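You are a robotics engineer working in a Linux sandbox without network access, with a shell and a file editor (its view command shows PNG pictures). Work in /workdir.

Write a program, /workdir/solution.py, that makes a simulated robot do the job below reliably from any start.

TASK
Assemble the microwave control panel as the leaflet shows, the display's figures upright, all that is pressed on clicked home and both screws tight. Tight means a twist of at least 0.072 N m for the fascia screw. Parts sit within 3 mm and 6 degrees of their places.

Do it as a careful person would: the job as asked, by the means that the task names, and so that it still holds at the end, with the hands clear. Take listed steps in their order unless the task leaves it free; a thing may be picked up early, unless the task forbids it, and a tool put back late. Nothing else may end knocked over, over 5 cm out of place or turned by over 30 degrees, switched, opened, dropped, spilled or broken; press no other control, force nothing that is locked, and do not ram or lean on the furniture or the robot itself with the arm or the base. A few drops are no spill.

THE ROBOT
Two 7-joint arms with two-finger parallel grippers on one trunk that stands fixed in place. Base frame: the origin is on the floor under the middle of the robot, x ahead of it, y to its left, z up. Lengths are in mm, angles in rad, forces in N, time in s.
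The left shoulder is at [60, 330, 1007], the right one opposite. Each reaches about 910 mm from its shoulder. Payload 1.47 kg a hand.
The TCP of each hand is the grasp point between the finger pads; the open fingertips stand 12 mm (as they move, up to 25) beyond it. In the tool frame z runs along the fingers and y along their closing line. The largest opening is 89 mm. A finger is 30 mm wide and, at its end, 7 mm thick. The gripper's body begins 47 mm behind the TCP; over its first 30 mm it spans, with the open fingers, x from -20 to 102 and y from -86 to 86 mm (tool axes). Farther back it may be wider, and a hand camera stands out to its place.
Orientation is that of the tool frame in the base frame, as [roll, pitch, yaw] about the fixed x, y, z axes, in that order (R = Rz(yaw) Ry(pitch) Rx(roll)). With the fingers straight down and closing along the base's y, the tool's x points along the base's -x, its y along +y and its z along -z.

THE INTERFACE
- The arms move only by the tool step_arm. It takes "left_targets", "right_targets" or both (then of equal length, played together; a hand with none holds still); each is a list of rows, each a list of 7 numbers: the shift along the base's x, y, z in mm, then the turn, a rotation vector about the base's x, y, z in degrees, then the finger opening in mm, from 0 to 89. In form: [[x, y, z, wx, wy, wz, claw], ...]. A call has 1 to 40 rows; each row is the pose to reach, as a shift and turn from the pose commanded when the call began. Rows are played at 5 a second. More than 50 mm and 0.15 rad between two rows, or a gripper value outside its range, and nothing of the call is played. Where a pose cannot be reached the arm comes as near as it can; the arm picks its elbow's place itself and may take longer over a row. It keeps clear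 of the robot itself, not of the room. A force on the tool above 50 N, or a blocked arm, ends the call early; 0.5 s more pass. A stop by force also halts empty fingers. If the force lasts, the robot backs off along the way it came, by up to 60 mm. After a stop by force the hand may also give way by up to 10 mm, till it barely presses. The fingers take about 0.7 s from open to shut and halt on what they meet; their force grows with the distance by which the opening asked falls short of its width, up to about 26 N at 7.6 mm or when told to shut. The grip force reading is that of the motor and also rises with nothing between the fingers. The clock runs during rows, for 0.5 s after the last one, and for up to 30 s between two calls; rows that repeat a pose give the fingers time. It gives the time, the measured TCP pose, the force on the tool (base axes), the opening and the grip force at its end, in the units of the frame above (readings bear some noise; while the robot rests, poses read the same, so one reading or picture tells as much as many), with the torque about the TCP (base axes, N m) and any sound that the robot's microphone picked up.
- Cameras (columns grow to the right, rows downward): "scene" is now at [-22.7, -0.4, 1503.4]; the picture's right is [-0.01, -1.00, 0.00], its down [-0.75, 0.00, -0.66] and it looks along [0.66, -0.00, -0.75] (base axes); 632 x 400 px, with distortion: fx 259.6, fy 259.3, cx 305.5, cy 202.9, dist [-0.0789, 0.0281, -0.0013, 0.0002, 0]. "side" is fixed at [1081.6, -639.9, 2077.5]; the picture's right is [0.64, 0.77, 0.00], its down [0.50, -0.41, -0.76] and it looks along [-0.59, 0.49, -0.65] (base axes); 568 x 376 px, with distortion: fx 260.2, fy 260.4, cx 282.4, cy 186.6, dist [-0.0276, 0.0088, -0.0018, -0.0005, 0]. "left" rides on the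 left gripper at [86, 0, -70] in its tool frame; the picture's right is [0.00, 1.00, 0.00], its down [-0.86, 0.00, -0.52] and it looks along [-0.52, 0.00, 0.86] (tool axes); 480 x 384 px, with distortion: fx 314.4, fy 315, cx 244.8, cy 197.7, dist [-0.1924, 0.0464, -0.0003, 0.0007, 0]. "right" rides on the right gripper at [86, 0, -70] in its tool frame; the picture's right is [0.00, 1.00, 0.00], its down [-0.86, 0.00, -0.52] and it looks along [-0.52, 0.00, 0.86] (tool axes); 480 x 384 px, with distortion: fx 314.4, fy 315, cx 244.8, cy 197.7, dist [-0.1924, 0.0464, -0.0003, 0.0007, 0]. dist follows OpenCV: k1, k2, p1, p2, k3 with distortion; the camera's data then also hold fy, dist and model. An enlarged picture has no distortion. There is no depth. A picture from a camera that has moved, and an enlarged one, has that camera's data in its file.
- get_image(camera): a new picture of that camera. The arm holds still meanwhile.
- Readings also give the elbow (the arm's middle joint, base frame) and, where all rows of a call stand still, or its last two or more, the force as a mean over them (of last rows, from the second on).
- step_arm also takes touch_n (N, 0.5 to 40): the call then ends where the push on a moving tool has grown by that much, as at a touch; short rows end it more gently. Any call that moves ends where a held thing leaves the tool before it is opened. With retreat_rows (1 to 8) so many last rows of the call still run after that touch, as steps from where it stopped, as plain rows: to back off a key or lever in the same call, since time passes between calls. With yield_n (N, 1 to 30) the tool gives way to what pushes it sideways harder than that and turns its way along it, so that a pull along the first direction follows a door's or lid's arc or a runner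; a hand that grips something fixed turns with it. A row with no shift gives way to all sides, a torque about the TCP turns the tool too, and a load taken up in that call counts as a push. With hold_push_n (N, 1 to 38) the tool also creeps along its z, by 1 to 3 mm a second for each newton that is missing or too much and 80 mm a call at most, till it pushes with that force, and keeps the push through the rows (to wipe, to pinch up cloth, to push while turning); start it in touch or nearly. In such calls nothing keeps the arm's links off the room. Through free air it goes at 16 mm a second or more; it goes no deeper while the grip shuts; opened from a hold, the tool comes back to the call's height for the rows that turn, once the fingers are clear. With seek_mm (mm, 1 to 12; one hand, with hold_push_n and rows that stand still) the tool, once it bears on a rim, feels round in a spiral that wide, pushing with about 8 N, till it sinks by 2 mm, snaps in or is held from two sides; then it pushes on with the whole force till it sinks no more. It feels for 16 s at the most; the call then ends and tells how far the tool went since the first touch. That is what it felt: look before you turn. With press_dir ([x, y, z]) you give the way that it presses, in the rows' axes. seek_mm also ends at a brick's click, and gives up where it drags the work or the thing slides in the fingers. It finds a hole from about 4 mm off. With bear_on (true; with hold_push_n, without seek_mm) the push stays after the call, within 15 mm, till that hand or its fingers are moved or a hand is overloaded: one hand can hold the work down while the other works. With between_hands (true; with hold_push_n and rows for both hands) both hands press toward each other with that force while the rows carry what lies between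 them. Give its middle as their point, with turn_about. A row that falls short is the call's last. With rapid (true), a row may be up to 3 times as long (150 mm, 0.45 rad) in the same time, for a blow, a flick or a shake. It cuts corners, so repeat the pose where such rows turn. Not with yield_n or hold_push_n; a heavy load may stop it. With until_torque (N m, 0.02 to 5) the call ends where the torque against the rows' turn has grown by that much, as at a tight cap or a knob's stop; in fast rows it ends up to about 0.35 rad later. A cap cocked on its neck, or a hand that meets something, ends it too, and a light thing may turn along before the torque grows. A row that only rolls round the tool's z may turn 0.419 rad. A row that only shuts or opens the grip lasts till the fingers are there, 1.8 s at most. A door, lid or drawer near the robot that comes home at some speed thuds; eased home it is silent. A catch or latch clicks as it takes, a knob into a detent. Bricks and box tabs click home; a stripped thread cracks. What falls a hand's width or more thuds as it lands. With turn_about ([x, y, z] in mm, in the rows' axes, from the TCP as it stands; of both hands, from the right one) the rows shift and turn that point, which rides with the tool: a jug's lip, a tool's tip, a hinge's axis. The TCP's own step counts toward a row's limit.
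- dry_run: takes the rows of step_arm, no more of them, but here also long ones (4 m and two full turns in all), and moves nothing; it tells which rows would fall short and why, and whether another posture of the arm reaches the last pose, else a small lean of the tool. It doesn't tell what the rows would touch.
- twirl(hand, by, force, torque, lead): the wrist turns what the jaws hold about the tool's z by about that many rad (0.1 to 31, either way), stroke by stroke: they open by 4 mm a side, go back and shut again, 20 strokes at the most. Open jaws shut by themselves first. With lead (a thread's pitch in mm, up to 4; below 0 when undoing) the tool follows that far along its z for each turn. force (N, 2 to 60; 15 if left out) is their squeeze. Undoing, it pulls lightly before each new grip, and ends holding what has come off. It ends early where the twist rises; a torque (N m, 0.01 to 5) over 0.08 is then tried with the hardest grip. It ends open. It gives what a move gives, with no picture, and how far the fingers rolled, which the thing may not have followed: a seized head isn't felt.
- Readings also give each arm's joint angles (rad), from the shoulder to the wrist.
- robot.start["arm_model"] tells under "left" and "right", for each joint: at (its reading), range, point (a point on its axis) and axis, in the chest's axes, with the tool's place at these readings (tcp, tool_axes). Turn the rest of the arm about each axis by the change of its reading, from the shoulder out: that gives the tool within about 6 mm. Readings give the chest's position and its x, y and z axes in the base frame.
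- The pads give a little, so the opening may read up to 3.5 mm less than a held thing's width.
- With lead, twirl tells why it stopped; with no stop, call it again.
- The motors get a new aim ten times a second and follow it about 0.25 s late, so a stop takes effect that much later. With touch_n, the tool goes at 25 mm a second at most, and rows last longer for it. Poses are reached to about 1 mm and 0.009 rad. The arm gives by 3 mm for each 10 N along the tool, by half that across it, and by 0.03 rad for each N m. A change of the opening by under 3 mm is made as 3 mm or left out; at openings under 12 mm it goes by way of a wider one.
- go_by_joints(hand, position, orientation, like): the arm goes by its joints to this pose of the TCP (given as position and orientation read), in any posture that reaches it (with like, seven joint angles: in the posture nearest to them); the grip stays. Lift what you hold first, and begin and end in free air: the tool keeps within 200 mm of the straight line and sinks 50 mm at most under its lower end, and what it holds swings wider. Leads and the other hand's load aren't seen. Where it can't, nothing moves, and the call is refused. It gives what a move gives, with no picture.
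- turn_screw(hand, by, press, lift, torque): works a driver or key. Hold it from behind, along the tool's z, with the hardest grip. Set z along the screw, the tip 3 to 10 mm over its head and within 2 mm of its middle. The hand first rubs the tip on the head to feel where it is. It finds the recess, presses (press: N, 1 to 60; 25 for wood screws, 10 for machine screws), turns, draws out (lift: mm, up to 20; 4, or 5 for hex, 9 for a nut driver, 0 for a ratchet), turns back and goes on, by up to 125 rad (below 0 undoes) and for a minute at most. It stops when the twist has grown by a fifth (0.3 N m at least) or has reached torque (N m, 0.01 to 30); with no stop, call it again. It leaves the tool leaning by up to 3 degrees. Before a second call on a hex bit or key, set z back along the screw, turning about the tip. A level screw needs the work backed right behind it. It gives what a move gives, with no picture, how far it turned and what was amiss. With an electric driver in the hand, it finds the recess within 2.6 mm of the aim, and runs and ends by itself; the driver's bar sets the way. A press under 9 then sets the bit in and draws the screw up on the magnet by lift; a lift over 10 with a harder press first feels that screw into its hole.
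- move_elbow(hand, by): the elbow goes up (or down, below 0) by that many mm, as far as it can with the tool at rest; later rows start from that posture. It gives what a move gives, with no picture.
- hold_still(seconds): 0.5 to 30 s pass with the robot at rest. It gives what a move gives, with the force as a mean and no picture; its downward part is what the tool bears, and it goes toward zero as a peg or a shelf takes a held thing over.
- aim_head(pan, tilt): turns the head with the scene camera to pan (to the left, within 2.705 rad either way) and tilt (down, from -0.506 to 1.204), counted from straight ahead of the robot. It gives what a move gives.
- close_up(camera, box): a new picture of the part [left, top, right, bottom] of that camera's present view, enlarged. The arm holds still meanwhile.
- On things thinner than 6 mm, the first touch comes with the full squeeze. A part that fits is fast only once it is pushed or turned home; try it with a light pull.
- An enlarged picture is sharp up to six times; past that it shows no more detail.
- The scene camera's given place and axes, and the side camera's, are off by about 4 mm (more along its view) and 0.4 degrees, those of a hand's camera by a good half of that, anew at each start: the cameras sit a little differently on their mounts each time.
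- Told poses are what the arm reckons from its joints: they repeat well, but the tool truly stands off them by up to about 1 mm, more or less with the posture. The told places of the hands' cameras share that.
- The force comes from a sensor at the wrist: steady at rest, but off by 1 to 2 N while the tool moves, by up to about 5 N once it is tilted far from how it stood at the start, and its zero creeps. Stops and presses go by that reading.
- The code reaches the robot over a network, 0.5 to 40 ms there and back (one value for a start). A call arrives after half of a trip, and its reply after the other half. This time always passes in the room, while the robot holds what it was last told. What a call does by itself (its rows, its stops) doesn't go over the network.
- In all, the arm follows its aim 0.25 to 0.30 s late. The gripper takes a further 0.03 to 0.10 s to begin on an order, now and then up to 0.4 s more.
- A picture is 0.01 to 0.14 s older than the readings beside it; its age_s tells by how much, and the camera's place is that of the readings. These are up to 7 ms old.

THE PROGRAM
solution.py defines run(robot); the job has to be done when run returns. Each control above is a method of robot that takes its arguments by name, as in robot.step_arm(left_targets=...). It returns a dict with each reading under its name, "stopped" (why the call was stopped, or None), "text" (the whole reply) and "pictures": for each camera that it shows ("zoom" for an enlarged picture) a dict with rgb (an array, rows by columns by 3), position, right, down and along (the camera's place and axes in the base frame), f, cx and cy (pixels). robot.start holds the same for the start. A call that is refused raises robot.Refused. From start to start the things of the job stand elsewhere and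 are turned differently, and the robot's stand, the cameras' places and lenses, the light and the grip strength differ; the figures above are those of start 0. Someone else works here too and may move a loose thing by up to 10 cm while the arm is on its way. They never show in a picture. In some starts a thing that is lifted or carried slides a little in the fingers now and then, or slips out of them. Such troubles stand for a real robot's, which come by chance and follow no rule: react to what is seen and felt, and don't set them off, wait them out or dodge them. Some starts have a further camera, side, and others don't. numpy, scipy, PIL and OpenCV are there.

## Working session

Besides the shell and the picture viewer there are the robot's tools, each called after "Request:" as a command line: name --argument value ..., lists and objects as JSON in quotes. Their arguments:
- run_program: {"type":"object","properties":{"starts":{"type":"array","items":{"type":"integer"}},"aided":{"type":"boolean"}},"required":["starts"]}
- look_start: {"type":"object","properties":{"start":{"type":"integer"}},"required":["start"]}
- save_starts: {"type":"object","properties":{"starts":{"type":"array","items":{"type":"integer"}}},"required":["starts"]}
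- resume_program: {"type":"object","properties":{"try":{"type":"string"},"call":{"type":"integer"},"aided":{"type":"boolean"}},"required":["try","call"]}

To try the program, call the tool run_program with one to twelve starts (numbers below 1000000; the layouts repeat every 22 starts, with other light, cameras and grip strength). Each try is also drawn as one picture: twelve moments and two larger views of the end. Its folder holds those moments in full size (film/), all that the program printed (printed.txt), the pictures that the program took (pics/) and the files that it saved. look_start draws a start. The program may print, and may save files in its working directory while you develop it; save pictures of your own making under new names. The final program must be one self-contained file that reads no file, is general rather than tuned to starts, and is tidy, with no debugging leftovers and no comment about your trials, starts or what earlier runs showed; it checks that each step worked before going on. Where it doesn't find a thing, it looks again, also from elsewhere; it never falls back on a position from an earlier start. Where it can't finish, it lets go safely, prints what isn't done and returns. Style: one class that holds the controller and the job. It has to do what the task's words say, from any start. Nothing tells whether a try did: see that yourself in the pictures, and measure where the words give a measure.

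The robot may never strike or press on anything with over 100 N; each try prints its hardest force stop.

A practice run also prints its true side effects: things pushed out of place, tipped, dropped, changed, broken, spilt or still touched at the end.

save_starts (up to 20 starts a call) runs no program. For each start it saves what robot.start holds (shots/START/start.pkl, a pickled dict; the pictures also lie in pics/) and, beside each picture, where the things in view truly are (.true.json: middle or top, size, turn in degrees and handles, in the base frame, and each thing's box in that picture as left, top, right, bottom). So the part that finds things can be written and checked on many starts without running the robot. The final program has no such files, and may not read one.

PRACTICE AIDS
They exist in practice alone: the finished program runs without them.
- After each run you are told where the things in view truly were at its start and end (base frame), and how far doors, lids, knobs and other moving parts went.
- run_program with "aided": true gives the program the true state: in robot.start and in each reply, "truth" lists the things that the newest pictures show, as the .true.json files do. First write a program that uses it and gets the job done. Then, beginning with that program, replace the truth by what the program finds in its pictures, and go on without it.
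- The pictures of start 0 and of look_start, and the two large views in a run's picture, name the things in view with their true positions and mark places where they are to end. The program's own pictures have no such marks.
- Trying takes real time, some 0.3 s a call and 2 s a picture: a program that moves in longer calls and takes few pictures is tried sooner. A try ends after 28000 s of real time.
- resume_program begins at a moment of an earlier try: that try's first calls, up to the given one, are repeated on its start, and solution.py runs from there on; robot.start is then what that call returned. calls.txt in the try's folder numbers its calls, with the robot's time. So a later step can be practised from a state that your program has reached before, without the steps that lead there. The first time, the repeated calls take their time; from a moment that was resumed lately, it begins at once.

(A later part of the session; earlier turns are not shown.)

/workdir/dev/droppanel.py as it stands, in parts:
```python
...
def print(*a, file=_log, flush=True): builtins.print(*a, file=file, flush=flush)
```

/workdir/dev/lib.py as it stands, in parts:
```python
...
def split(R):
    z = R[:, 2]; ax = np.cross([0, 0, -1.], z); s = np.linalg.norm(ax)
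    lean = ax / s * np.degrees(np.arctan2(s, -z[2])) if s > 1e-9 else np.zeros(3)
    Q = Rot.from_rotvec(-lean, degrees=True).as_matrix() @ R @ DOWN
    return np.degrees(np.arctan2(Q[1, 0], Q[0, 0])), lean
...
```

Request:
run_program --starts '[81,83]' --aided true

```text
start 81: the program ran to its end; ended at 611 s after 457 calls; force stops 0; side effects: none; picture: runs/109_start81/film.png
truly, at the start (base frame, mm): panel housing middle [608.0, 29.0, 759.0], turned -103.0 degrees; panel circuit board middle [758.0, 6.0, 768.0], turned -90.0 degrees; panel fascia middle [847.0, 67.0, 755.0], turned -85.0 degrees; display module middle [588.0, 342.0, 751.0], turned -109.0 degrees; plug-in relay middle [704.0, 245.0, 748.0], turned -79.0 degrees; plug-in relay middle [699.0, 355.0, 748.0], turned -59.0 degrees; buzzer middle [756.0, 369.0, 747.0], turned -115.0 degrees; blue panel button middle [568.0, -221.0, 746.0], turned -93.0 degrees; yellow panel button middle [603.0, -206.0, 746.0], turned -67.0 degrees; white panel button middle [517.0, -199.0, 746.0], turned -83.0 degrees; red panel button middle [640.0, -188.0, 746.0], turned -109.0 degrees; green panel button middle [528.0, -253.0, 746.0], turned -128.0 degrees; panel knob middle [755.0, 225.0, 748.0], turned -75.0 degrees; panel knob middle [821.0, 315.0, 748.0], turned -86.0 degrees; fascia screw middle [734.0, -199.0, 757.0], turned -116.0 degrees; fascia screw middle [718.0, -231.0, 757.0], turned -116.0 degrees
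truly, at the end (base frame, mm): panel housing middle [608.0, 29.0, 759.0], turned -103.0 degrees; panel circuit board middle [608.0, 30.0, 774.0], turned -103.0 degrees; panel fascia middle [847.0, 67.0, 755.0], turned -85.0 degrees; display module middle [624.0, 98.0, 769.0], turned -103.0 degrees; plug-in relay middle [603.0, -39.0, 767.0], turned -103.0 degrees; plug-in relay middle [611.0, -2.0, 767.0], turned -104.0 degrees; buzzer middle [595.0, -73.0, 765.0], turned -59.0 degrees; yellow panel button middle [603.0, -206.0, 746.0], turned -67.0 degrees; white panel button middle [517.0, -200.0, 746.0], turned -83.0 degrees; red panel button middle [640.0, -188.0, 746.0], turned -109.0 degrees; green panel button middle [528.0, -253.0, 746.0], turned -128.0 degrees; panel knob middle [755.0, 225.0, 748.0], turned -75.0 degrees; panel knob middle [821.0, 315.0, 748.0], turned -86.0 degrees; fascia screw middle [734.0, -199.0, 757.0], turned -116.0 degrees; fascia screw middle [718.0, -231.0, 757.0], turned -116.0 degrees; board rest middle [758.0, 6.0, 745.0], turned -90.0 degrees
Try 1 to click a display on failed: the left arm stopped on its way: stopped (left hand): the held thing left the tool; the commanded pose is now the measured one.
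Try 1 to click a buzzer on failed: the part slipped out of the fingers.

start 83: the program ran to its end; ended at 381 s after 281 calls; force stops 0; side effects: none; picture: runs/109_start83/film.png
truly, at the start (base frame, mm): panel housing middle [601.0, 34.0, 759.0], turned -79.0 degrees; panel circuit board middle [732.0, 78.0, 768.0], turned -96.0 degrees; panel fascia middle [822.0, 81.0, 755.0], turned -92.0 degrees; display module middle [614.0, 340.0, 751.0], turned -125.0 degrees; plug-in relay middle [682.0, 265.0, 748.0], turned -101.0 degrees; plug-in relay middle [616.0, 242.0, 748.0], turned -87.0 degrees; buzzer middle [559.0, 348.0, 747.0], turned -58.0 degrees; blue panel button middle [711.0, -161.0, 746.0], turned -117.0 degrees; yellow panel button middle [554.0, -172.0, 746.0], turned -55.0 degrees; white panel button middle [741.0, -262.0, 746.0], turned -129.0 degrees; red panel button middle [606.0, -187.0, 746.0], turned -62.0 degrees; green panel button middle [631.0, -279.0, 746.0], turned -122.0 degrees; panel knob middle [773.0, 298.0, 748.0], turned -76.0 degrees; panel knob middle [841.0, 379.0, 748.0], turned -123.0 degrees; fascia screw middle [759.0, -178.0, 757.0], turned -87.0 degrees; fascia screw middle [760.0, -214.0, 757.0], turned -87.0 degrees
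truly, at the end (base frame, mm): panel housing middle [601.0, 34.0, 759.0], turned -79.0 degrees; panel circuit board middle [600.0, 34.0, 774.0], turned -79.0 degrees; panel fascia middle [822.0, 81.0, 755.0], turned -92.0 degrees; display module middle [587.0, 103.0, 770.0], turned -79.0 degrees; plug-in relay middle [624.0, -30.0, 767.0], turned -79.0 degrees; plug-in relay middle [617.0, 7.0, 767.0], turned -79.0 degrees; buzzer middle [632.0, -64.0, 765.0], turned -32.0 degrees; blue panel button middle [711.0, -161.0, 746.0], turned -117.0 degrees; yellow panel button middle [554.0, -172.0, 746.0], turned -55.0 degrees; white panel button middle [741.0, -262.0, 746.0], turned -129.0 degrees; red panel button middle [606.0, -187.0, 746.0], turned -62.0 degrees; green panel button middle [631.0, -279.0, 746.0], turned -122.0 degrees; panel knob middle [773.0, 298.0, 748.0], turned -76.0 degrees; panel knob middle [841.0, 379.0, 748.0], turned -123.0 degrees; fascia screw middle [759.0, -178.0, 757.0], turned -87.0 degrees; fascia screw middle [760.0, -214.0, 757.0], turned -87.0 degrees
```

```bash
cd /workdir; grep -h "NOVEL\|newcomer\|leaning_pose\|FAIL\| take \|tip done\|dislodge" runs/109_start81/log.txt | cut -c1-170 | head -20; sed -n 1,400p runs/108_start81/calls.txt | awk '$1>=104 && $1<=118' | tr '\n' ';'; echo; awk '$1>=104 && $1<=118' runs/109_start81/calls.txt | tr '\n' ';'
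```

```text
 120  157.7   newcomer [-58.2 50.4 0.0]@-86.4
 130  171.5   NOVEL display ('[-64.9 44.0 12.4]', [0]) truth [('[-63.7 42.2 23.0]', 26)]
 136  185.1   take 23.9 err [0.1 -0.1 0.3]
 144  199.9   dislodge done
 228  301.2   newcomer none
 228  301.2   NOVEL buzzer None truth [('[121.0 76.2 7.0]', 90)]
 276  364.0   tip done
104 138.2 s step_arm;105 140.5 s go_by_joints;106 141.5 s hold_still;107 141.5 s close_up;108 144.7 s step_arm;109 145.8 s hold_still;110 145.8 s close_up;111 147.1 s close_up;112 149.3 s step_arm;113 150.6 s step_arm;114 151.4 s step_arm;115 152.2 s step_arm;116 153.8 s go_by_joints;117 155.3 s step_arm;118 156.4 s hold_still;
104 138.6 s step_arm;105 140.5 s go_by_joints;106 141.3 s step_arm;107 142.1 s step_arm;108 143.6 s go_by_joints;109 145.2 s step_arm;110 146.2 s hold_still;111 146.3 s close_up;112 148.9 s close_up;113 149.0 s close_up;114 149.0 s close_up;115 153.8 s go_by_joints;116 154.9 s hold_still;117 154.9 s close_up;118 156.6 s go_by_joints;
```

```bash
cd /workdir && cp src/main.py src/main_v17.py && cp src/main.py solution.py && wc -l solution.py && python3 -m pyflakes solution.py; awk 'length>120' solution.py | wc -l; grep -n -i -E "debug|truth|open\(|imwrite|save" solution.py | head
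```

```text
1405 solution.py
0
python3.13: No module named pyflakes
```

Request:
run_program --starts '[222,223,224,225,226,227,228,229,230,231,232,233]'

```text
start 222: the program ran to its end; ended at 1392 s after 952 calls; force stops 0; side effects: none; picture: runs/110_start222/film.png
truly, at the start (base frame, mm): panel housing middle [600.0, 32.0, 759.0], turned -97.0 degrees; panel circuit board middle [718.0, 21.0, 768.0], turned -87.0 degrees; panel fascia middle [824.0, -54.0, 755.0], turned -93.0 degrees; display module middle [612.0, 343.0, 751.0], turned -100.0 degrees; plug-in relay middle [732.0, 205.0, 748.0], turned -79.0 degrees; plug-in relay middle [568.0, 387.0, 748.0], turned -124.0 degrees; buzzer middle [678.0, 403.0, 747.0], turned -108.0 degrees; blue panel button middle [549.0, -196.0, 746.0], turned -95.0 degrees; yellow panel button middle [611.0, -200.0, 746.0], turned -116.0 degrees; white panel button middle [664.0, -299.0, 746.0], turned -104.0 degrees; red panel button middle [653.0, -212.0, 746.0], turned -93.0 degrees; green panel button middle [592.0, -274.0, 746.0], turned -109.0 degrees; panel knob middle [676.0, 345.0, 748.0], turned -118.0 degrees; panel knob middle [744.0, 299.0, 748.0], turned -100.0 degrees; fascia screw middle [704.0, -194.0, 757.0], turned -75.0 degrees; fascia screw middle [713.0, -229.0, 757.0], turned -75.0 degrees
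truly, at the end (base frame, mm): panel housing middle [600.0, 32.0, 759.0], turned -97.0 degrees; panel circuit board middle [599.0, 32.0, 774.0], turned -97.0 degrees; panel fascia middle [600.0, 32.0, 767.0], turned -97.0 degrees; display module middle [608.0, 102.0, 769.0], turned -98.0 degrees; plug-in relay middle [602.0, -36.0, 767.0], turned -98.0 degrees; plug-in relay middle [607.0, 1.0, 767.0], turned -97.0 degrees; buzzer middle [598.0, -71.0, 765.0], turned -99.0 degrees; yellow panel button middle [586.0, 22.0, 789.0], turned -63.0 degrees; white panel button middle [583.0, -4.0, 789.0], turned -36.0 degrees; red panel button middle [579.0, -30.0, 789.0], turned -40.0 degrees; green panel button middle [576.0, -55.0, 789.0], turned -41.0 degrees; panel knob middle [615.0, 157.0, 792.0], turned -127.0 degrees; panel knob middle [583.0, -93.0, 792.0], turned -153.0 degrees; fascia screw middle [580.0, -124.0, 777.0], turned -96.0 degrees; fascia screw middle [620.0, 189.0, 777.0], turned -86.0 degrees; purple screwdriver middle [626.0, -387.0, 755.0], turned 22.0 degrees
The panel is assembled.

start 223: the program ran to its end; ended at 1532 s after 1020 calls; force stops 0; side effects: none; picture: runs/110_start223/film.png
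truly, at the start (base frame, mm): panel housing middle [611.0, 50.0, 759.0], turned -90.0 degrees; panel circuit board middle [749.0, 17.0, 768.0], turned -89.0 degrees; panel fascia middle [832.0, -16.0, 755.0], turned -86.0 degrees; display module middle [643.0, 307.0, 751.0], turned -116.0 degrees; plug-in relay middle [783.0, 197.0, 748.0], turned -71.0 degrees; plug-in relay middle [633.0, 391.0, 748.0], turned -59.0 degrees; buzzer middle [715.0, 407.0, 747.0], turned -118.0 degrees; blue panel button middle [575.0, -203.0, 746.0], turned -80.0 degrees; yellow panel button middle [542.0, -155.0, 746.0], turned -72.0 degrees; white panel button middle [525.0, -214.0, 746.0], turned -115.0 degrees; red panel button middle [693.0, -98.0, 746.0], turned -67.0 degrees; green panel button middle [559.0, -250.0, 746.0], turned -73.0 degrees; panel knob middle [730.0, 234.0, 748.0], turned -76.0 degrees; panel knob middle [858.0, 368.0, 748.0], turned -123.0 degrees; fascia screw middle [734.0, -177.0, 757.0], turned -82.0 degrees; fascia screw middle [738.0, -212.0, 757.0], turned -82.0 degrees
truly, at the end (base frame, mm): panel housing middle [610.0, 50.0, 759.0], turned -90.0 degrees; panel circuit board middle [610.0, 50.0, 774.0], turned -90.0 degrees; panel fascia middle [610.0, 51.0, 767.0], turned -90.0 degrees; display module middle [610.0, 120.0, 769.0], turned -90.0 degrees; plug-in relay middle [621.0, -18.0, 767.0], turned -90.0 degrees; plug-in relay middle [621.0, 20.0, 767.0], turned -90.0 degrees; buzzer middle [622.0, -53.0, 765.0], turned -15.0 degrees; white panel button middle [598.0, 13.0, 789.0], turned -54.0 degrees; red panel button middle [598.0, -13.0, 789.0], turned -5.0 degrees; green panel button middle [598.0, -39.0, 789.0], turned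 -13.0 degrees; panel knob middle [611.0, 176.0, 792.0], turned -61.0 degrees; panel knob middle [610.0, -76.0, 792.0], turned -153.0 degrees; fascia screw middle [610.0, -108.0, 777.0], turned -106.0 degrees; purple screwdriver middle [746.0, -317.0, 755.0], turned 5.0 degrees
Try 1 to click a buzzer on failed: the part slipped out of the fingers.
The panel is assembled.

start 224: the program ran to its end; ended at 1440 s after 976 calls; force stops 0; side effects: none; picture: runs/110_start224/film.png
truly, at the start (base frame, mm): panel housing middle [598.0, 49.0, 759.0], turned -85.0 degrees; panel circuit board middle [707.0, 88.0, 768.0], turned -91.0 degrees; panel fascia middle [830.0, 46.0, 755.0], turned -89.0 degrees; display module middle [606.0, 310.0, 751.0], turned -68.0 degrees; plug-in relay middle [680.0, 269.0, 748.0], turned -100.0 degrees; plug-in relay middle [787.0, 247.0, 748.0], turned -101.0 degrees; buzzer middle [725.0, 401.0, 747.0], turned -118.0 degrees; blue panel button middle [756.0, -140.0, 746.0], turned -100.0 degrees; yellow panel button middle [524.0, -90.0, 746.0], turned -91.0 degrees; white panel button middle [618.0, -206.0, 746.0], turned -123.0 degrees; red panel button middle [622.0, -162.0, 746.0], turned -118.0 degrees; green panel button middle [565.0, -277.0, 746.0], turned -99.0 degrees; panel knob middle [901.0, 199.0, 748.0], turned -100.0 degrees; panel knob middle [646.0, 376.0, 748.0], turned -67.0 degrees; fascia screw middle [730.0, -211.0, 757.0], turned -103.0 degrees; fascia screw middle [722.0, -246.0, 757.0], turned -103.0 degrees
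truly, at the end (base frame, mm): panel housing middle [597.0, 50.0, 759.0], turned -86.0 degrees; panel circuit board middle [597.0, 50.0, 774.0], turned -86.0 degrees; panel fascia middle [597.0, 50.0, 767.0], turned -86.0 degrees; display module middle [591.0, 120.0, 769.0], turned -86.0 degrees; plug-in relay middle [610.0, 21.0, 767.0], turned -85.0 degrees; plug-in relay middle [613.0, -17.0, 767.0], turned -85.0 degrees; buzzer middle [617.0, -51.0, 765.0], turned -99.0 degrees; blue panel button middle [584.0, 63.0, 789.0], turned -81.0 degrees; yellow panel button middle [586.0, 37.0, 789.0], turned -122.0 degrees; white panel button middle [588.0, 11.0, 789.0], turned -59.0 degrees; red panel button middle [590.0, -14.0, 789.0], turned -54.0 degrees; green panel button middle [592.0, -40.0, 789.0], turned -22.0 degrees; panel knob middle [606.0, -75.0, 792.0], turned -126.0 degrees; panel knob middle [587.0, 176.0, 792.0], turned -63.0 degrees; fascia screw middle [609.0, -108.0, 777.0], turned -132.0 degrees; fascia screw middle [585.0, 207.0, 777.0], turned -87.0 degrees
Try 1 to click button 2 on failed: it is not where it was seen.
The panel is assembled.

start 225: the program ran to its end; ended at 1407 s after 953 calls; force stops 0; side effects: none; picture: runs/110_start225/film.png
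truly, at the start (base frame, mm): panel housing middle [614.0, 76.0, 759.0], turned -87.0 degrees; panel circuit board middle [725.0, 112.0, 768.0], turned -82.0 degrees; panel fascia middle [837.0, -9.0, 755.0], turned -98.0 degrees; display module middle [533.0, 242.0, 751.0], turned -95.0 degrees; plug-in relay middle [636.0, 287.0, 748.0], turned -105.0 degrees; plug-in relay middle [653.0, 326.0, 748.0], turned -110.0 degrees; buzzer middle [577.0, 407.0, 747.0], turned -82.0 degrees; blue panel button middle [557.0, -155.0, 746.0], turned -123.0 degrees; yellow panel button middle [684.0, -124.0, 746.0], turned -107.0 degrees; red panel button middle [741.0, -154.0, 746.0], turned -105.0 degrees; green panel button middle [688.0, -285.0, 746.0], turned -101.0 degrees; panel knob middle [879.0, 241.0, 748.0], turned -117.0 degrees; panel knob middle [808.0, 254.0, 748.0], turned -118.0 degrees; fascia screw middle [747.0, -237.0, 757.0], turned -82.0 degrees; fascia screw middle [752.0, -273.0, 757.0], turned -82.0 degrees; board rest middle [725.0, 112.0, 745.0], turned -82.0 degrees
truly, at the end (base frame, mm): panel housing middle [612.0, 75.0, 759.0], turned -87.0 degrees; panel circuit board middle [612.0, 75.0, 774.0], turned -88.0 degrees; panel fascia middle [612.0, 75.0, 767.0], turned -88.0 degrees; display module middle [609.0, 145.0, 769.0], turned -87.0 degrees; plug-in relay middle [624.0, 46.0, 767.0], turned -88.0 degrees; plug-in relay middle [626.0, 8.0, 767.0], turned -88.0 degrees; buzzer middle [629.0, -27.0, 765.0], turned -80.0 degrees; yellow panel button middle [601.0, 63.0, 789.0], turned -45.0 degrees; white panel button middle [602.0, 37.0, 789.0], turned -31.0 degrees; red panel button middle [603.0, 11.0, 789.0], turned -43.0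 degrees; green panel button middle [604.0, -15.0, 789.0], turned -23.0 degrees; panel knob middle [618.0, -50.0, 792.0], turned -144.0 degrees; panel knob middle [607.0, 201.0, 792.0], turned -115.0 degrees; fascia screw middle [619.0, -82.0, 777.0], turned -85.0 degrees; purple screwdriver middle [794.0, -352.0, 755.0], turned -1.0 degrees
The panel is assembled.

start 226: the program ran to its end; ended at 1376 s after 952 calls; force stops 0; side effects: none; picture: runs/110_start226/film.png
truly, at the start (base frame, mm): panel housing middle [622.0, 50.0, 759.0], turned -97.0 degrees; panel circuit board middle [734.0, 24.0, 768.0], turned -89.0 degrees; panel fascia middle [826.0, 84.0, 755.0], turned -94.0 degrees; display module middle [724.0, 222.0, 751.0], turned -53.0 degrees; plug-in relay middle [610.0, 330.0, 748.0], turned -55.0 degrees; plug-in relay middle [570.0, 342.0, 748.0], turned -88.0 degrees; buzzer middle [632.0, 418.0, 747.0], turned -112.0 degrees; blue panel button middle [565.0, -187.0, 746.0], turned -58.0 degrees; yellow panel button middle [522.0, -214.0, 746.0], turned -67.0 degrees; white panel button middle [712.0, -180.0, 746.0], turned -79.0 degrees; red panel button middle [658.0, -189.0, 746.0], turned -65.0 degrees; green panel button middle [614.0, -209.0, 746.0], turned -99.0 degrees; panel knob middle [683.0, 353.0, 748.0], turned -95.0 degrees; panel knob middle [730.0, 409.0, 748.0], turned -81.0 degrees; fascia screw middle [735.0, -222.0, 757.0], turned -92.0 degrees; fascia screw middle [734.0, -258.0, 757.0], turned -92.0 degrees
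truly, at the end (base frame, mm): panel housing middle [622.0, 49.0, 759.0], turned -97.0 degrees; panel circuit board middle [621.0, 49.0, 774.0], turned -97.0 degrees; panel fascia middle [621.0, 50.0, 767.0], turned -97.0 degrees; display module middle [630.0, 119.0, 770.0], turned -97.0 degrees; plug-in relay middle [623.0, -19.0, 767.0], turned -97.0 degrees; plug-in relay middle [628.0, 18.0, 767.0], turned -98.0 degrees; buzzer middle [620.0, -54.0, 765.0], turned -119.0 degrees; blue panel button middle [611.0, 65.0, 789.0], turned -36.0 degrees; white panel button middle [604.0, 13.0, 789.0], turned 34.0 degrees; red panel button middle [601.0, -13.0, 789.0], turned -11.0 degrees; green panel button middle [598.0, -38.0, 789.0], turned -46.0 degrees; panel knob middle [637.0, 174.0, 792.0], turned -102.0 degrees; panel knob middle [605.0, -76.0, 792.0], turned -133.0 degrees; fascia screw middle [602.0, -107.0, 777.0], turned -114.0 degrees; fascia screw middle [642.0, 206.0, 777.0], turned -156.0 degrees; purple screwdriver middle [759.0, -376.0, 755.0], turned 0.0 degrees
The panel is assembled.

start 227: the program ran to its end; ended at 1398 s after 954 calls; force stops 0; side effects: none; picture: runs/110_start227/film.png
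truly, at the start (base frame, mm): panel housing middle [605.0, 14.0, 759.0], turned -73.0 degrees; panel circuit board middle [733.0, 64.0, 768.0], turned -89.0 degrees; panel fascia middle [811.0, 82.0, 755.0], turned -89.0 degrees; display module middle [572.0, 290.0, 751.0], turned -70.0 degrees; plug-in relay middle [666.0, 222.0, 748.0], turned -72.0 degrees; plug-in relay middle [664.0, 361.0, 748.0], turned -121.0 degrees; buzzer middle [784.0, 391.0, 747.0], turned -123.0 degrees; blue panel button middle [660.0, -250.0, 746.0], turned -98.0 degrees; yellow panel button middle [566.0, -199.0, 746.0], turned -90.0 degrees; white panel button middle [744.0, -259.0, 746.0], turned -93.0 degrees; red panel button middle [702.0, -210.0, 746.0], turned -103.0 degrees; green panel button middle [596.0, -260.0, 746.0], turned -69.0 degrees; panel knob middle [734.0, 270.0, 748.0], turned -61.0 degrees; panel knob middle [763.0, 343.0, 748.0], turned -103.0 degrees
truly, at the end (base frame, mm): panel housing middle [605.0, 14.0, 759.0], turned -73.0 degrees; panel circuit board middle [604.0, 14.0, 774.0], turned -73.0 degrees; panel fascia middle [605.0, 14.0, 767.0], turned -73.0 degrees; display module middle [584.0, 81.0, 769.0], turned -73.0 degrees; plug-in relay middle [635.0, -47.0, 767.0], turned -73.0 degrees; buzzer middle [646.0, -81.0, 765.0], turned 135.0 degrees; red panel button middle [612.0, -50.0, 789.0], turned -27.0 degrees; green panel button middle [620.0, -75.0, 789.0], turned 23.0 degrees; panel knob middle [567.0, 135.0, 792.0], turned -88.0 degrees; panel knob middle [642.0, -106.0, 792.0], turned -145.0 degrees; fascia screw middle [652.0, -137.0, 777.0], turned -103.0 degrees
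The panel is assembled.

start 228: the program ran to its end; ended at 1467 s after 1045 calls; force stops 0; side effects: none; picture: runs/110_start228/film.png
truly, at the start (base frame, mm): panel housing middle [599.0, 63.0, 759.0], turned -103.0 degrees; panel circuit board middle [737.0, 35.0, 768.0], turned -88.0 degrees; panel fascia middle [815.0, 54.0, 755.0], turned -93.0 degrees; display module middle [560.0, 318.0, 751.0], turned -79.0 degrees; plug-in relay middle [747.0, 209.0, 748.0], turned -71.0 degrees; plug-in relay middle [607.0, 306.0, 748.0], turned -98.0 degrees; buzzer middle [783.0, 357.0, 747.0], turned -119.0 degrees; blue panel button middle [654.0, -146.0, 746.0], turned -129.0 degrees; yellow panel button middle [545.0, -166.0, 746.0], turned -122.0 degrees; white panel button middle [592.0, -280.0, 746.0], turned -92.0 degrees; red panel button middle [641.0, -217.0, 746.0], turned -86.0 degrees; green panel button middle [548.0, -207.0, 746.0], turned -112.0 degrees; panel knob middle [819.0, 289.0, 748.0], turned -97.0 degrees; panel knob middle [718.0, 330.0, 748.0], turned -83.0 degrees; fascia screw middle [708.0, -196.0, 757.0], turned -62.0 degrees; fascia screw middle [725.0, -227.0, 757.0], turned -62.0 degrees
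truly, at the end (base frame, mm): panel housing middle [598.0, 63.0, 759.0], turned -103.0 degrees; panel circuit board middle [598.0, 63.0, 774.0], turned -103.0 degrees; panel fascia middle [598.0, 63.0, 767.0], turned -103.0 degrees; display module middle [614.0, 131.0, 770.0], turned -103.0 degrees; plug-in relay middle [594.0, -6.0, 767.0], turned -103.0 degrees; plug-in relay middle [602.0, 31.0, 767.0], turned -103.0 degrees; buzzer middle [587.0, -40.0, 765.0], turned -118.0 degrees; blue panel button middle [590.0, 79.0, 789.0], turned -113.0 degrees; white panel button middle [578.0, 29.0, 789.0], turned -30.0 degrees; red panel button middle [572.0, 3.0, 789.0], turned -40.0 degrees; green panel button middle [566.0, -22.0, 789.0], turned -65.0 degrees; panel knob middle [570.0, -60.0, 792.0], turned -141.0 degrees; panel knob middle [627.0, 186.0, 792.0], turned -95.0 degrees; fascia screw middle [563.0, -91.0, 777.0], turned -85.0 degrees; purple screwdriver middle [636.0, -366.0, 755.0], turned 1.0 degrees
Try 1 to click a relay on failed: the left hand met something on its way down.
Try 2 to click a relay on failed: the part slipped out of the fingers.
The panel is assembled.

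start 229: the program ran to its end; ended at 1583 s after 1062 calls; force stops 0; side effects: none; picture: runs/110_start229/film.png
truly, at the start (base frame, mm): panel housing middle [625.0, 23.0, 759.0], turned -90.0 degrees; panel circuit board middle [709.0, 21.0, 768.0], turned -92.0 degrees; panel fascia middle [830.0, -18.0, 755.0], turned -86.0 degrees; display module middle [606.0, 277.0, 751.0], turned -60.0 degrees; plug-in relay middle [664.0, 228.0, 748.0], turned -105.0 degrees; plug-in relay middle [662.0, 270.0, 748.0], turned -119.0 degrees; buzzer middle [759.0, 299.0, 747.0], turned -64.0 degrees; blue panel button middle [775.0, -258.0, 746.0], turned -65.0 degrees; yellow panel button middle [544.0, -120.0, 746.0], turned -75.0 degrees; white panel button middle [566.0, -325.0, 746.0], turned -116.0 degrees; red panel button middle [569.0, -198.0, 746.0], turned -124.0 degrees; green panel button middle [574.0, -254.0, 746.0], turned -86.0 degrees; panel knob middle [741.0, 229.0, 748.0], turned -89.0 degrees; panel knob middle [815.0, 295.0, 748.0], turned -65.0 degrees; fascia screw middle [718.0, -224.0, 757.0], turned -91.0 degrees; fascia screw middle [718.0, -260.0, 757.0], turned -91.0 degrees
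truly, at the end (base frame, mm): panel housing middle [624.0, 23.0, 759.0], turned -90.0 degrees; panel circuit board middle [624.0, 23.0, 774.0], turned -90.0 degrees; panel fascia middle [624.0, 24.0, 767.0], turned -90.0 degrees; display module middle [624.0, 93.0, 769.0], turned -90.0 degrees; plug-in relay middle [635.0, -45.0, 767.0], turned -91.0 degrees; plug-in relay middle [635.0, -7.0, 767.0], turned -90.0 degrees; red panel button middle [612.0, -40.0, 789.0], turned -72.0 degrees; green panel button middle [612.0, -66.0, 789.0], turned -26.0 degrees; panel knob middle [625.0, 149.0, 792.0], turned -75.0 degrees; panel knob middle [623.0, -103.0, 792.0], turned -103.0 degrees; fascia screw middle [624.0, -135.0, 777.0], turned -118.0 degrees
Try 1 to click a relay on failed: the part slipped out of the fingers.
Try 1 to click button 4 on failed: the part slipped out of the fingers.
The panel is assembled.

start 230: the program ran to its end; ended at 1536 s after 1089 calls; force stops 0; side effects: none; picture: runs/110_start230/film.png
truly, at the start (base frame, mm): panel housing middle [624.0, 23.0, 759.0], turned -81.0 degrees; panel circuit board middle [739.0, 65.0, 768.0], turned -88.0 degrees; panel fascia middle [817.0, 26.0, 755.0], turned -88.0 degrees; display module middle [643.0, 341.0, 751.0], turned -80.0 degrees; plug-in relay middle [588.0, 310.0, 748.0], turned -68.0 degrees; plug-in relay middle [715.0, 359.0, 748.0], turned -61.0 degrees; buzzer middle [614.0, 408.0, 747.0], turned -99.0 degrees; blue panel button middle [667.0, -275.0, 746.0], turned -79.0 degrees; yellow panel button middle [534.0, -180.0, 746.0], turned -81.0 degrees; white panel button middle [569.0, -203.0, 746.0], turned -79.0 degrees; red panel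 button middle [653.0, -216.0, 746.0], turned -108.0 degrees; green panel button middle [524.0, -251.0, 746.0], turned -67.0 degrees; panel knob middle [837.0, 251.0, 748.0], turned -60.0 degrees; panel knob middle [774.0, 307.0, 748.0], turned -128.0 degrees; fascia screw middle [736.0, -188.0, 757.0], turned -69.0 degrees; fascia screw middle [750.0, -221.0, 757.0], turned -69.0 degrees
truly, at the end (base frame, mm): panel housing middle [623.0, 23.0, 759.0], turned -82.0 degrees; panel circuit board middle [623.0, 23.0, 774.0], turned -82.0 degrees; panel fascia middle [623.0, 23.0, 767.0], turned -82.0 degrees; display module middle [613.0, 92.0, 769.0], turned -82.0 degrees; plug-in relay middle [638.0, -5.0, 767.0], turned -81.0 degrees; plug-in relay middle [644.0, -42.0, 767.0], turned -80.0 degrees; buzzer middle [650.0, -77.0, 765.0], turned -123.0 degrees; blue panel button middle [609.0, 35.0, 789.0], turned -40.0 degrees; yellow panel button middle [613.0, 10.0, 789.0], turned -99.0 degrees; white panel button middle [617.0, -16.0, 789.0], turned -12.0 degrees; red panel button middle [621.0, -42.0, 789.0], turned -40.0 degrees; green panel button middle [624.0, -68.0, 789.0], turned 1.0 degrees; panel knob middle [641.0, -101.0, 792.0], turned -96.0 degrees; panel knob middle [605.0, 148.0, 792.0], turned -164.0 degrees; fascia screw middle [647.0, -133.0, 777.0], turned -142.0 degrees; fascia screw middle [600.0, 180.0, 777.0], turned -59.0 degrees
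Try 1 to click a buzzer on failed: the left arm stopped on its way: stopped (left hand): the held thing left the tool; the commanded pose is now the measured one.
Try 2 to click a buzzer on failed: the fingers met something over the buzzer.
Try 1 to click a relay on failed: it is not where it was seen.
The panel is assembled.

start 231: the program ran to its end; ended at 1473 s after 975 calls; force stops 0; side effects: none; picture: runs/110_start231/film.png
truly, at the start (base frame, mm): panel housing middle [632.0, 78.0, 759.0], turned -94.0 degrees; panel circuit board middle [731.0, 55.0, 768.0], turned -88.0 degrees; panel fascia middle [855.0, 30.0, 755.0], turned -100.0 degrees; display module middle [545.0, 259.0, 751.0], turned -74.0 degrees; plug-in relay middle [727.0, 315.0, 748.0], turned -116.0 degrees; plug-in relay middle [640.0, 287.0, 748.0], turned -115.0 degrees; buzzer middle [605.0, 410.0, 747.0], turned -124.0 degrees; blue panel button middle [607.0, -140.0, 746.0], turned -60.0 degrees; yellow panel button middle [551.0, -61.0, 746.0], turned -61.0 degrees; white panel button middle [668.0, -306.0, 746.0], turned -112.0 degrees; red panel button middle [557.0, -151.0, 746.0], turned -80.0 degrees; green panel button middle [650.0, -238.0, 746.0], turned -115.0 degrees; panel knob middle [801.0, 313.0, 748.0], turned -94.0 degrees; panel knob middle [749.0, 364.0, 748.0], turned -101.0 degrees; fascia screw middle [715.0, -230.0, 757.0], turned -85.0 degrees; fascia screw middle [718.0, -266.0, 757.0], turned -85.0 degrees
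truly, at the end (base frame, mm): panel housing middle [632.0, 78.0, 759.0], turned -94.0 degrees; panel circuit board middle [631.0, 78.0, 774.0], turned -94.0 degrees; panel fascia middle [631.0, 78.0, 767.0], turned -94.0 degrees; display module middle [636.0, 148.0, 769.0], turned -94.0 degrees; plug-in relay middle [637.0, 10.0, 767.0], turned -95.0 degrees; plug-in relay middle [640.0, 48.0, 767.0], turned -94.0 degrees; buzzer middle [636.0, -25.0, 765.0], turned -128.0 degrees; blue panel button middle [620.0, 93.0, 789.0], turned -35.0 degrees; yellow panel button middle [618.0, 67.0, 789.0], turned -21.0 degrees; white panel button middle [617.0, 41.0, 789.0], turned -41.0 degrees; red panel button middle [615.0, 15.0, 789.0], turned -25.0 degrees; green panel button middle [613.0, -11.0, 789.0], turned -58.0 degrees; panel knob middle [640.0, 204.0, 792.0], turned -99.0 degrees; panel knob middle [622.0, -47.0, 792.0], turned -143.0 degrees; fascia screw middle [621.0, -79.0, 777.0], turned -94.0 degrees; purple screwdriver middle [660.0, -372.0, 755.0], turned -13.0 degrees
Try 1 to click knob 1 on failed: the fingers did not get the knob.
The panel is assembled.

start 232: the program ran to its end; ended at 1498 s after 1030 calls; force stops 0; side effects: none; picture: runs/110_start232/film.png
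truly, at the start (base frame, mm): panel housing middle [637.0, 59.0, 759.0], turned -93.0 degrees; panel circuit board middle [747.0, 68.0, 768.0], turned -87.0 degrees; panel fascia middle [862.0, 84.0, 755.0], turned -87.0 degrees; display module middle [607.0, 334.0, 751.0], turned -103.0 degrees; plug-in relay middle [562.0, 171.0, 748.0], turned -68.0 degrees; plug-in relay middle [643.0, 275.0, 748.0], turned -62.0 degrees; buzzer middle [763.0, 308.0, 747.0], turned -76.0 degrees; blue panel button middle [691.0, -273.0, 746.0], turned -99.0 degrees; yellow panel button middle [539.0, -201.0, 746.0], turned -60.0 degrees; white panel button middle [552.0, -258.0, 746.0], turned -102.0 degrees; red panel button middle [665.0, -206.0, 746.0], turned -90.0 degrees; green panel button middle [624.0, -157.0, 746.0], turned -123.0 degrees; panel knob middle [726.0, 262.0, 748.0], turned -74.0 degrees; panel knob middle [781.0, 375.0, 748.0], turned -109.0 degrees; fascia screw middle [741.0, -165.0, 757.0], turned -68.0 degrees; fascia screw middle [755.0, -198.0, 757.0], turned -68.0 degrees
truly, at the end (base frame, mm): panel housing middle [636.0, 59.0, 759.0], turned -93.0 degrees; panel circuit board middle [635.0, 59.0, 774.0], turned -93.0 degrees; panel fascia middle [635.0, 60.0, 767.0], turned -93.0 degrees; display module middle [639.0, 129.0, 769.0], turned -93.0 degrees; plug-in relay middle [645.0, 29.0, 767.0], turned -93.0 degrees; plug-in relay middle [643.0, -9.0, 767.0], turned -93.0 degrees; buzzer middle [642.0, -44.0, 765.0], turned 137.0 degrees; blue panel button middle [624.0, 74.0, 789.0], turned -57.0 degrees; yellow panel button middle [623.0, 48.0, 789.0], turned -3.0 degrees; white panel button middle [621.0, 22.0, 789.0], turned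 -45.0 degrees; red panel button middle [620.0, -4.0, 789.0], turned -32.0 degrees; green panel button middle [619.0, -30.0, 789.0], turned -67.0 degrees; panel knob middle [642.0, 185.0, 792.0], turned -79.0 degrees; panel knob middle [629.0, -66.0, 792.0], turned -157.0 degrees; fascia screw middle [627.0, -98.0, 777.0], turned -80.0 degrees; fascia screw middle [644.0, 217.0, 777.0], turned -57.0 degrees
Try 1 to click a buzzer on failed: it is not where it was seen.
Try 1 to click knob 1 on failed: the left arm stopped on its way: stopped (left hand): the held thing left the tool; the commanded pose is now the measured one.
The panel is assembled.

start 233: the program ran to its end; ended at 1347 s after 955 calls; force stops 0; side effects: none; picture: runs/110_start233/film.png
truly, at the start (base frame, mm): panel housing middle [620.0, 48.0, 759.0], turned -96.0 degrees; panel circuit board middle [732.0, 14.0, 768.0], turned -86.0 degrees; panel fascia middle [812.0, 47.0, 755.0], turned -91.0 degrees; display module middle [594.0, 326.0, 751.0], turned -102.0 degrees; plug-in relay middle [663.0, 261.0, 748.0], turned -88.0 degrees; plug-in relay middle [643.0, 380.0, 748.0], turned -112.0 degrees; buzzer middle [661.0, 438.0, 747.0], turned -124.0 degrees; blue panel button middle [526.0, -161.0, 746.0], turned -98.0 degrees; yellow panel button middle [620.0, -186.0, 746.0], turned -72.0 degrees; white panel button middle [580.0, -300.0, 746.0], turned -72.0 degrees; red panel button middle [532.0, -70.0, 746.0], turned -94.0 degrees; green panel button middle [661.0, -189.0, 746.0], turned -80.0 degrees; panel knob middle [706.0, 321.0, 748.0], turned -104.0 degrees; panel knob middle [800.0, 298.0, 748.0], turned -87.0 degrees; board rest middle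 [732.0, 14.0, 745.0], turned -86.0 degrees
truly, at the end (base frame, mm): panel housing middle [620.0, 48.0, 759.0], turned -96.0 degrees; panel circuit board middle [619.0, 48.0, 774.0], turned -96.0 degrees; panel fascia middle [619.0, 48.0, 767.0], turned -96.0 degrees; display module middle [627.0, 118.0, 769.0], turned -96.0 degrees; plug-in relay middle [623.0, -21.0, 767.0], turned -96.0 degrees; plug-in relay middle [627.0, 17.0, 767.0], turned -96.0 degrees; buzzer middle [620.0, -55.0, 765.0], turned -131.0 degrees; white panel button middle [603.0, 12.0, 789.0], turned -4.0 degrees; red panel button middle [601.0, -14.0, 789.0], turned -55.0 degrees; green panel button middle [598.0, -40.0, 789.0], turned -26.0 degrees; panel knob middle [633.0, 174.0, 792.0], turned -109.0 degrees; panel knob middle [606.0, -77.0, 792.0], turned -138.0 degrees; fascia screw middle [603.0, -109.0, 777.0], turned -142.0 degrees; purple screwdriver middle [702.0, -383.0, 755.0], turned -16.0 degrees
The panel is assembled.
```

View /workdir/runs/110_start229/film.png

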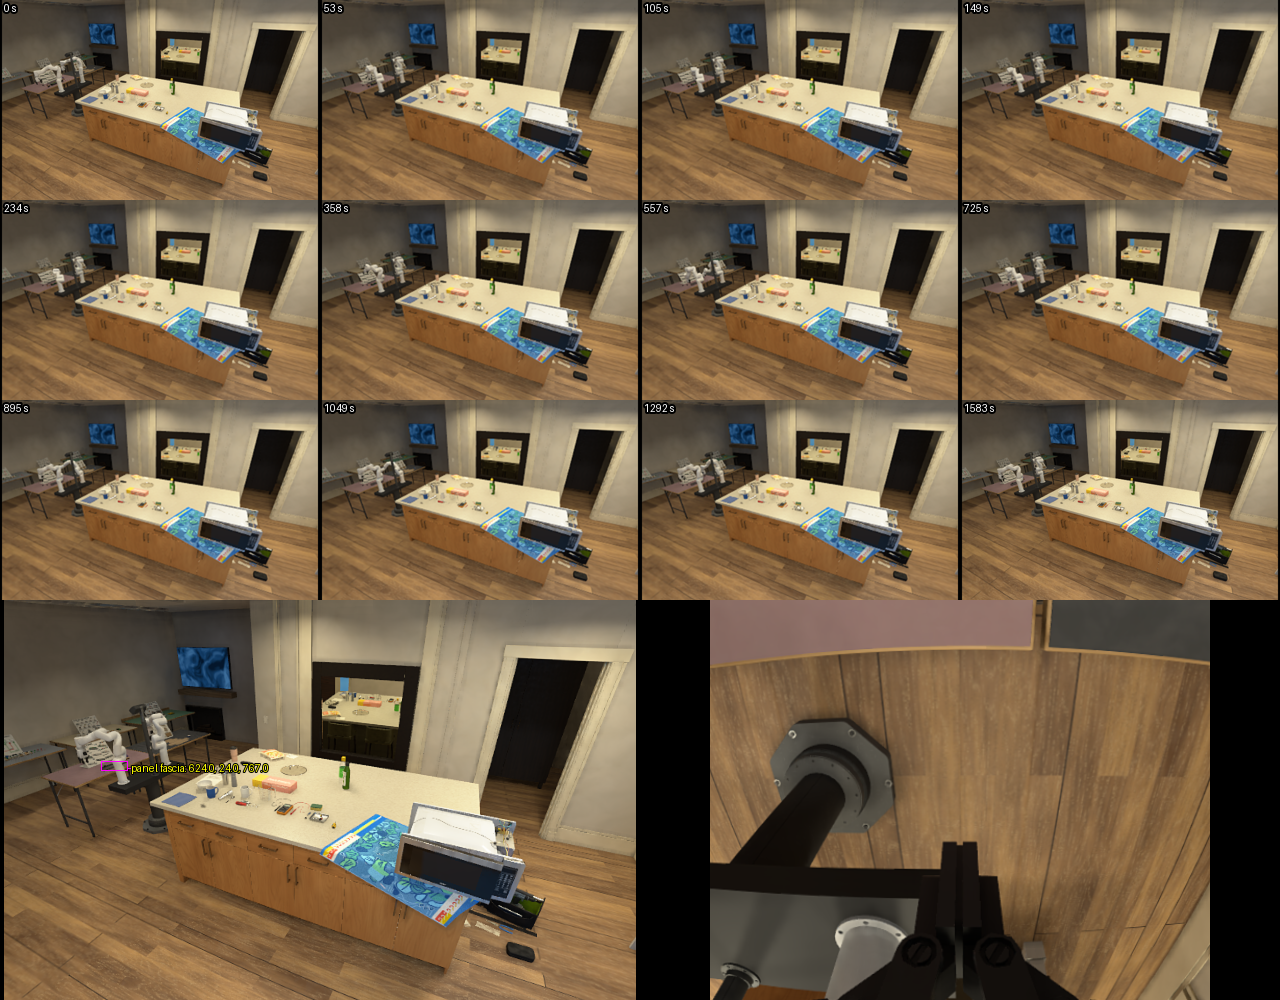

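```bash
cd /workdir && ls runs/110_start229 runs/110_start229/film && ls runs/110_start229/pics | tail -12 && tail -15 runs/110_start229/calls.txt | cut -c1-220; cat runs/110_start229/printed.txt | tail -20
```

```text
runs/110_start229:
calls.txt
film
film.png
pics
printed.txt
solution.py

runs/110_start229/film:
00_0s.png
01_53s.png
02_105s.png
03_149s.png
04_234s.png
05_358s.png
06_557s.png
07_725s.png
08_895s.png
09_1049s.png
10_1292s.png
11_1583s.png
980_zoom.json
980_zoom.png
985_zoom.json
985_zoom.png
986_zoom.json
986_zoom.png
990_zoom.json
990_zoom.png
993_zoom.json
993_zoom.png
997_zoom.json
997_zoom.png
1048 1560.2 s go_by_joints
1049 1561.2 s hold_still
1050 1561.2 s close_up
1051 1563.8 s step_arm
1052 1564.8 s hold_still
1053 1564.8 s close_up
1054 1569.3 s step_arm
1055 1571.2 s step_arm
1056 1573.4 s step_arm
1057 1575.6 s step_arm
1058 1577.8 s step_arm
1059 1578.8 s step_arm
1060 1579.6 s step_arm
1061 1580.8 s step_arm
1062 1582.6 s go_by_joints
Try 1 to click a relay on failed: the part slipped out of the fingers.
Try 1 to click button 4 on failed: the part slipped out of the fingers.
The panel is assembled.
```

```bash
cd /workdir && cat > /tmp/endm.py <<'E'
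import sys,glob,re,os
from PIL import Image, ImageDraw
run=sys.argv[1]; starts=sys.argv[2:]
rows=[]
for s in starts:
    fs=sorted(glob.glob(f'runs/{run}_start{s}/pics/*_zoom.png'),key=lambda f:int(os.path.basename(f).split('_')[0]))
    print(s,[os.path.basename(f) for f in fs[-4:]], Image.open(fs[-1]).size)
    rows.append((s,fs[-2:]))
W,H=400,320
im=Image.new('RGB',(W*4,H*((len(rows)+1)//2)))
d=ImageDraw.Draw(im)
for i,(s,fs) in enumerate(rows):
    for j,f in enumerate(fs):
        x=((i%2)*2+j)*W; y=(i//2)*H
        im.paste(Image.open(f).convert('RGB').resize((W,H)),(x,y)); d.text((x+4,y+4),f'{s} {os.path.basename(f)}',fill=(255,255,0))
im.save('/tmp/m.png')
E
python3 /tmp/endm.py 110 222 223 224 225 226 227; cp /tmp/m.png /tmp/m1.png; python3 /tmp/endm.py 110 228 229 230 231 232 233; cp /tmp/m.png /tmp/m2.png; grep -n "def " solution.py | sed -n 1,140p
```

```text
222 ['988_zoom.png', '993_zoom.png', '1002_zoom.png', '1005_zoom.png'] (480, 384)
223 ['1061_zoom.png', '1065_zoom.png', '1074_zoom.png', '1077_zoom.png'] (480, 384)
224 ['1014_zoom.png', '1018_zoom.png', '1027_zoom.png', '1030_zoom.png'] (480, 384)
225 ['991_zoom.png', '995_zoom.png', '1004_zoom.png', '1007_zoom.png'] (480, 384)
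226 ['988_zoom.png', '992_zoom.png', '1002_zoom.png', '1005_zoom.png'] (480, 384)
227 ['992_zoom.png', '996_zoom.png', '1006_zoom.png', '1009_zoom.png'] (480, 384)
228 ['1084_zoom.png', '1088_zoom.png', '1097_zoom.png', '1100_zoom.png'] (480, 384)
229 ['1101_zoom.png', '1105_zoom.png', '1115_zoom.png', '1118_zoom.png'] (480, 384)
230 ['1128_zoom.png', '1132_zoom.png', '1142_zoom.png', '1145_zoom.png'] (480, 384)
231 ['1013_zoom.png', '1017_zoom.png', '1027_zoom.png', '1030_zoom.png'] (480, 384)
232 ['1069_zoom.png', '1073_zoom.png', '1082_zoom.png', '1085_zoom.png'] (480, 384)
233 ['992_zoom.png', '996_zoom.png', '1005_zoom.png', '1008_zoom.png'] (480, 384)
18:def shift(x=0.0, y=0.0, z=0.0):
22:def spin(x=0.0, y=0.0, z=0.0):
26:def motion(six):
34:def change(start, end):
40:def moved(pose, six):
47:def carry(pose, points):
51:def best(results):
56:def lie_of(pose):
61:def placed(shape, u, v, z):
112:def kind(shape, colours, side, *, handles=(0,), floor=3.0, stands=0.0, symmetry=360, push=8, within=3.0):
134:def new_part(name):
180:    def __init__(self, robot):
206:    def call(self, control, **arguments):
213:    def pose(self, hand):
218:    def force(self, hand):
221:    def play(self, paths, **options):
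236:    def way(start, end, step, count=1):
242:    def glide(self, hand, goal, step=30, **options):
245:    def rise(self, hand, height, step=15):
248:    def grip(self, hand, opening):
254:    def roll(self, hand, centre, angle):
260:    def downward(self, hand):
265:    def push(self, hand, force):
270:    def press(self, hand):
280:    def ease(self, hand):
285:    def stretch(hand, pose):
292:    def twist(hand, pose):
297:    def reachable(self, hand, pose):
301:    def overhead(self, hand, pose):
309:    def posture(self, hand, goal):
330:    def leap(self, hand, goal):
338:    def swing(self, hand, goal):
350:    def park(self, hand):
353:    def travel(self, hand, goal):
359:    def look(self, hand, focus=None, radius=None):
384:    def facing(self, hand, focus, distance, axes):
390:    def project(view, camera, points):
395:    def sample(image, pixels):
400:    def outline(shape, eye):
423:    def hidden(shape, points, eye, give=0.12):
442:    def visible(self, view, shape, pose):
457:    def search(self, shape, pose, views, span, twist):
491:    def edges(self, view, shape, pose, window):
511:    def fit(self, shape, pose, views, slack=FLAT, lens=None, pivot=np.eye(4)):
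550:    def match(self, shape, pose, views, span=8, twist=0, slack=FLAT):
553:    def chart(self, view, height):
566:    def candidates(self, view, shape, colours, count):
589:    def silhouette(self, view, shape, poses):
609:    def legibility(self, view, pose):
620:    def peg_brightness(self, views, pose):
628:    def overlook(self, hand, x, y):
635:    def find(self, part, least=FOUND):
653:    def inspect_long(self, hand, part, guess):
676:    def inspect_small(self, hand, part, guess):
695:    def recognise(self, part, guess, views, fallen):
699:        def lying(lie):
718:    def inspect_screw(self, hand, screw, guess):
731:    def watch(self, focus):
740:    def novelty(self, before, now, panel, size):
749:    def newcomer(self, part, before, views, panel):
767:    def leaning_pose(self, part, guess, views):
775:    def find_on_panel(self, name, focus, before):
791:    def may_have_fallen(self, name):
795:    def halves(part, lie):
801:    def middle(part, pose):
805:    def find_screw(self):
819:    def covers(part, pose):
822:    def room(self, view, shape, pose):
830:    def locate(self, hand, shape, pose, hover, spots, radius, slack=FLAT):
844:    def calibrate(self, hand):
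864:    def fingertips(opening):
868:    def finger_points(self, span, play):
876:    def clearance(shape, points):
886:    def crowding(self, part, tool, span):
893:    def grips(self, handle, floor):
905:    def plan(self, part, goal):
909:    def plan_by(self, handle, part, goal):
931:    def leaning(self, tilt, offset, span):
936:    def plan_from_above(self, part, step, offsets):
954:    def plan_press(self, shape, seat):
970:    def pick(self, part, plan):
987:    def take(self, hand, part, plan, tolerance):
996:    def measure_held(self, hand, carried):
1012:    def release(self, hand):
1016:    def lower(self, hand, goal, start=14):
1023:    def set_down(self, hand, place, start=14):
1031:    def free_place(part, y):
1036:    def tip(self, part):
1043:    def dislodge(self, part):
1058:    def retrieve(self, screw, hand):
1065:        def askew(pose):
1084:    def free_up(self, name, seat):
1097:    def fetch(self, name, seat):
1118:    def sight(self, hand, hover, *spots):
1122:    def confirm(self, hand, seat):
1130:    def approach_end(self, hand, fascia):
1149:    def haul(self, ends, place, height, step=15):
1158:    def squeeze(self, ends):
1163:    def close_in(self, ends, distance):
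1170:    def sink(self, ends, place, start):
1180:    def align_fascia(self, ends, fascia):
1198:    def add(self, name, seat):
1204:    def remove(self, name, seat):
1210:    def survey(self):
1215:    def insert(self, seat):
1247:    def click_on(self, seat):
1268:    def fit_fascia(self):
1299:    def tighten(self, hand):
1330:    def read_legend(self):
1347:    def steps(self):
1364:    def lift_hands(self):
1371:    def put_back(self):
1375:    def attempt(self, what, action, *arguments):
1392:    def run(self):
1404:def run(robot):
```

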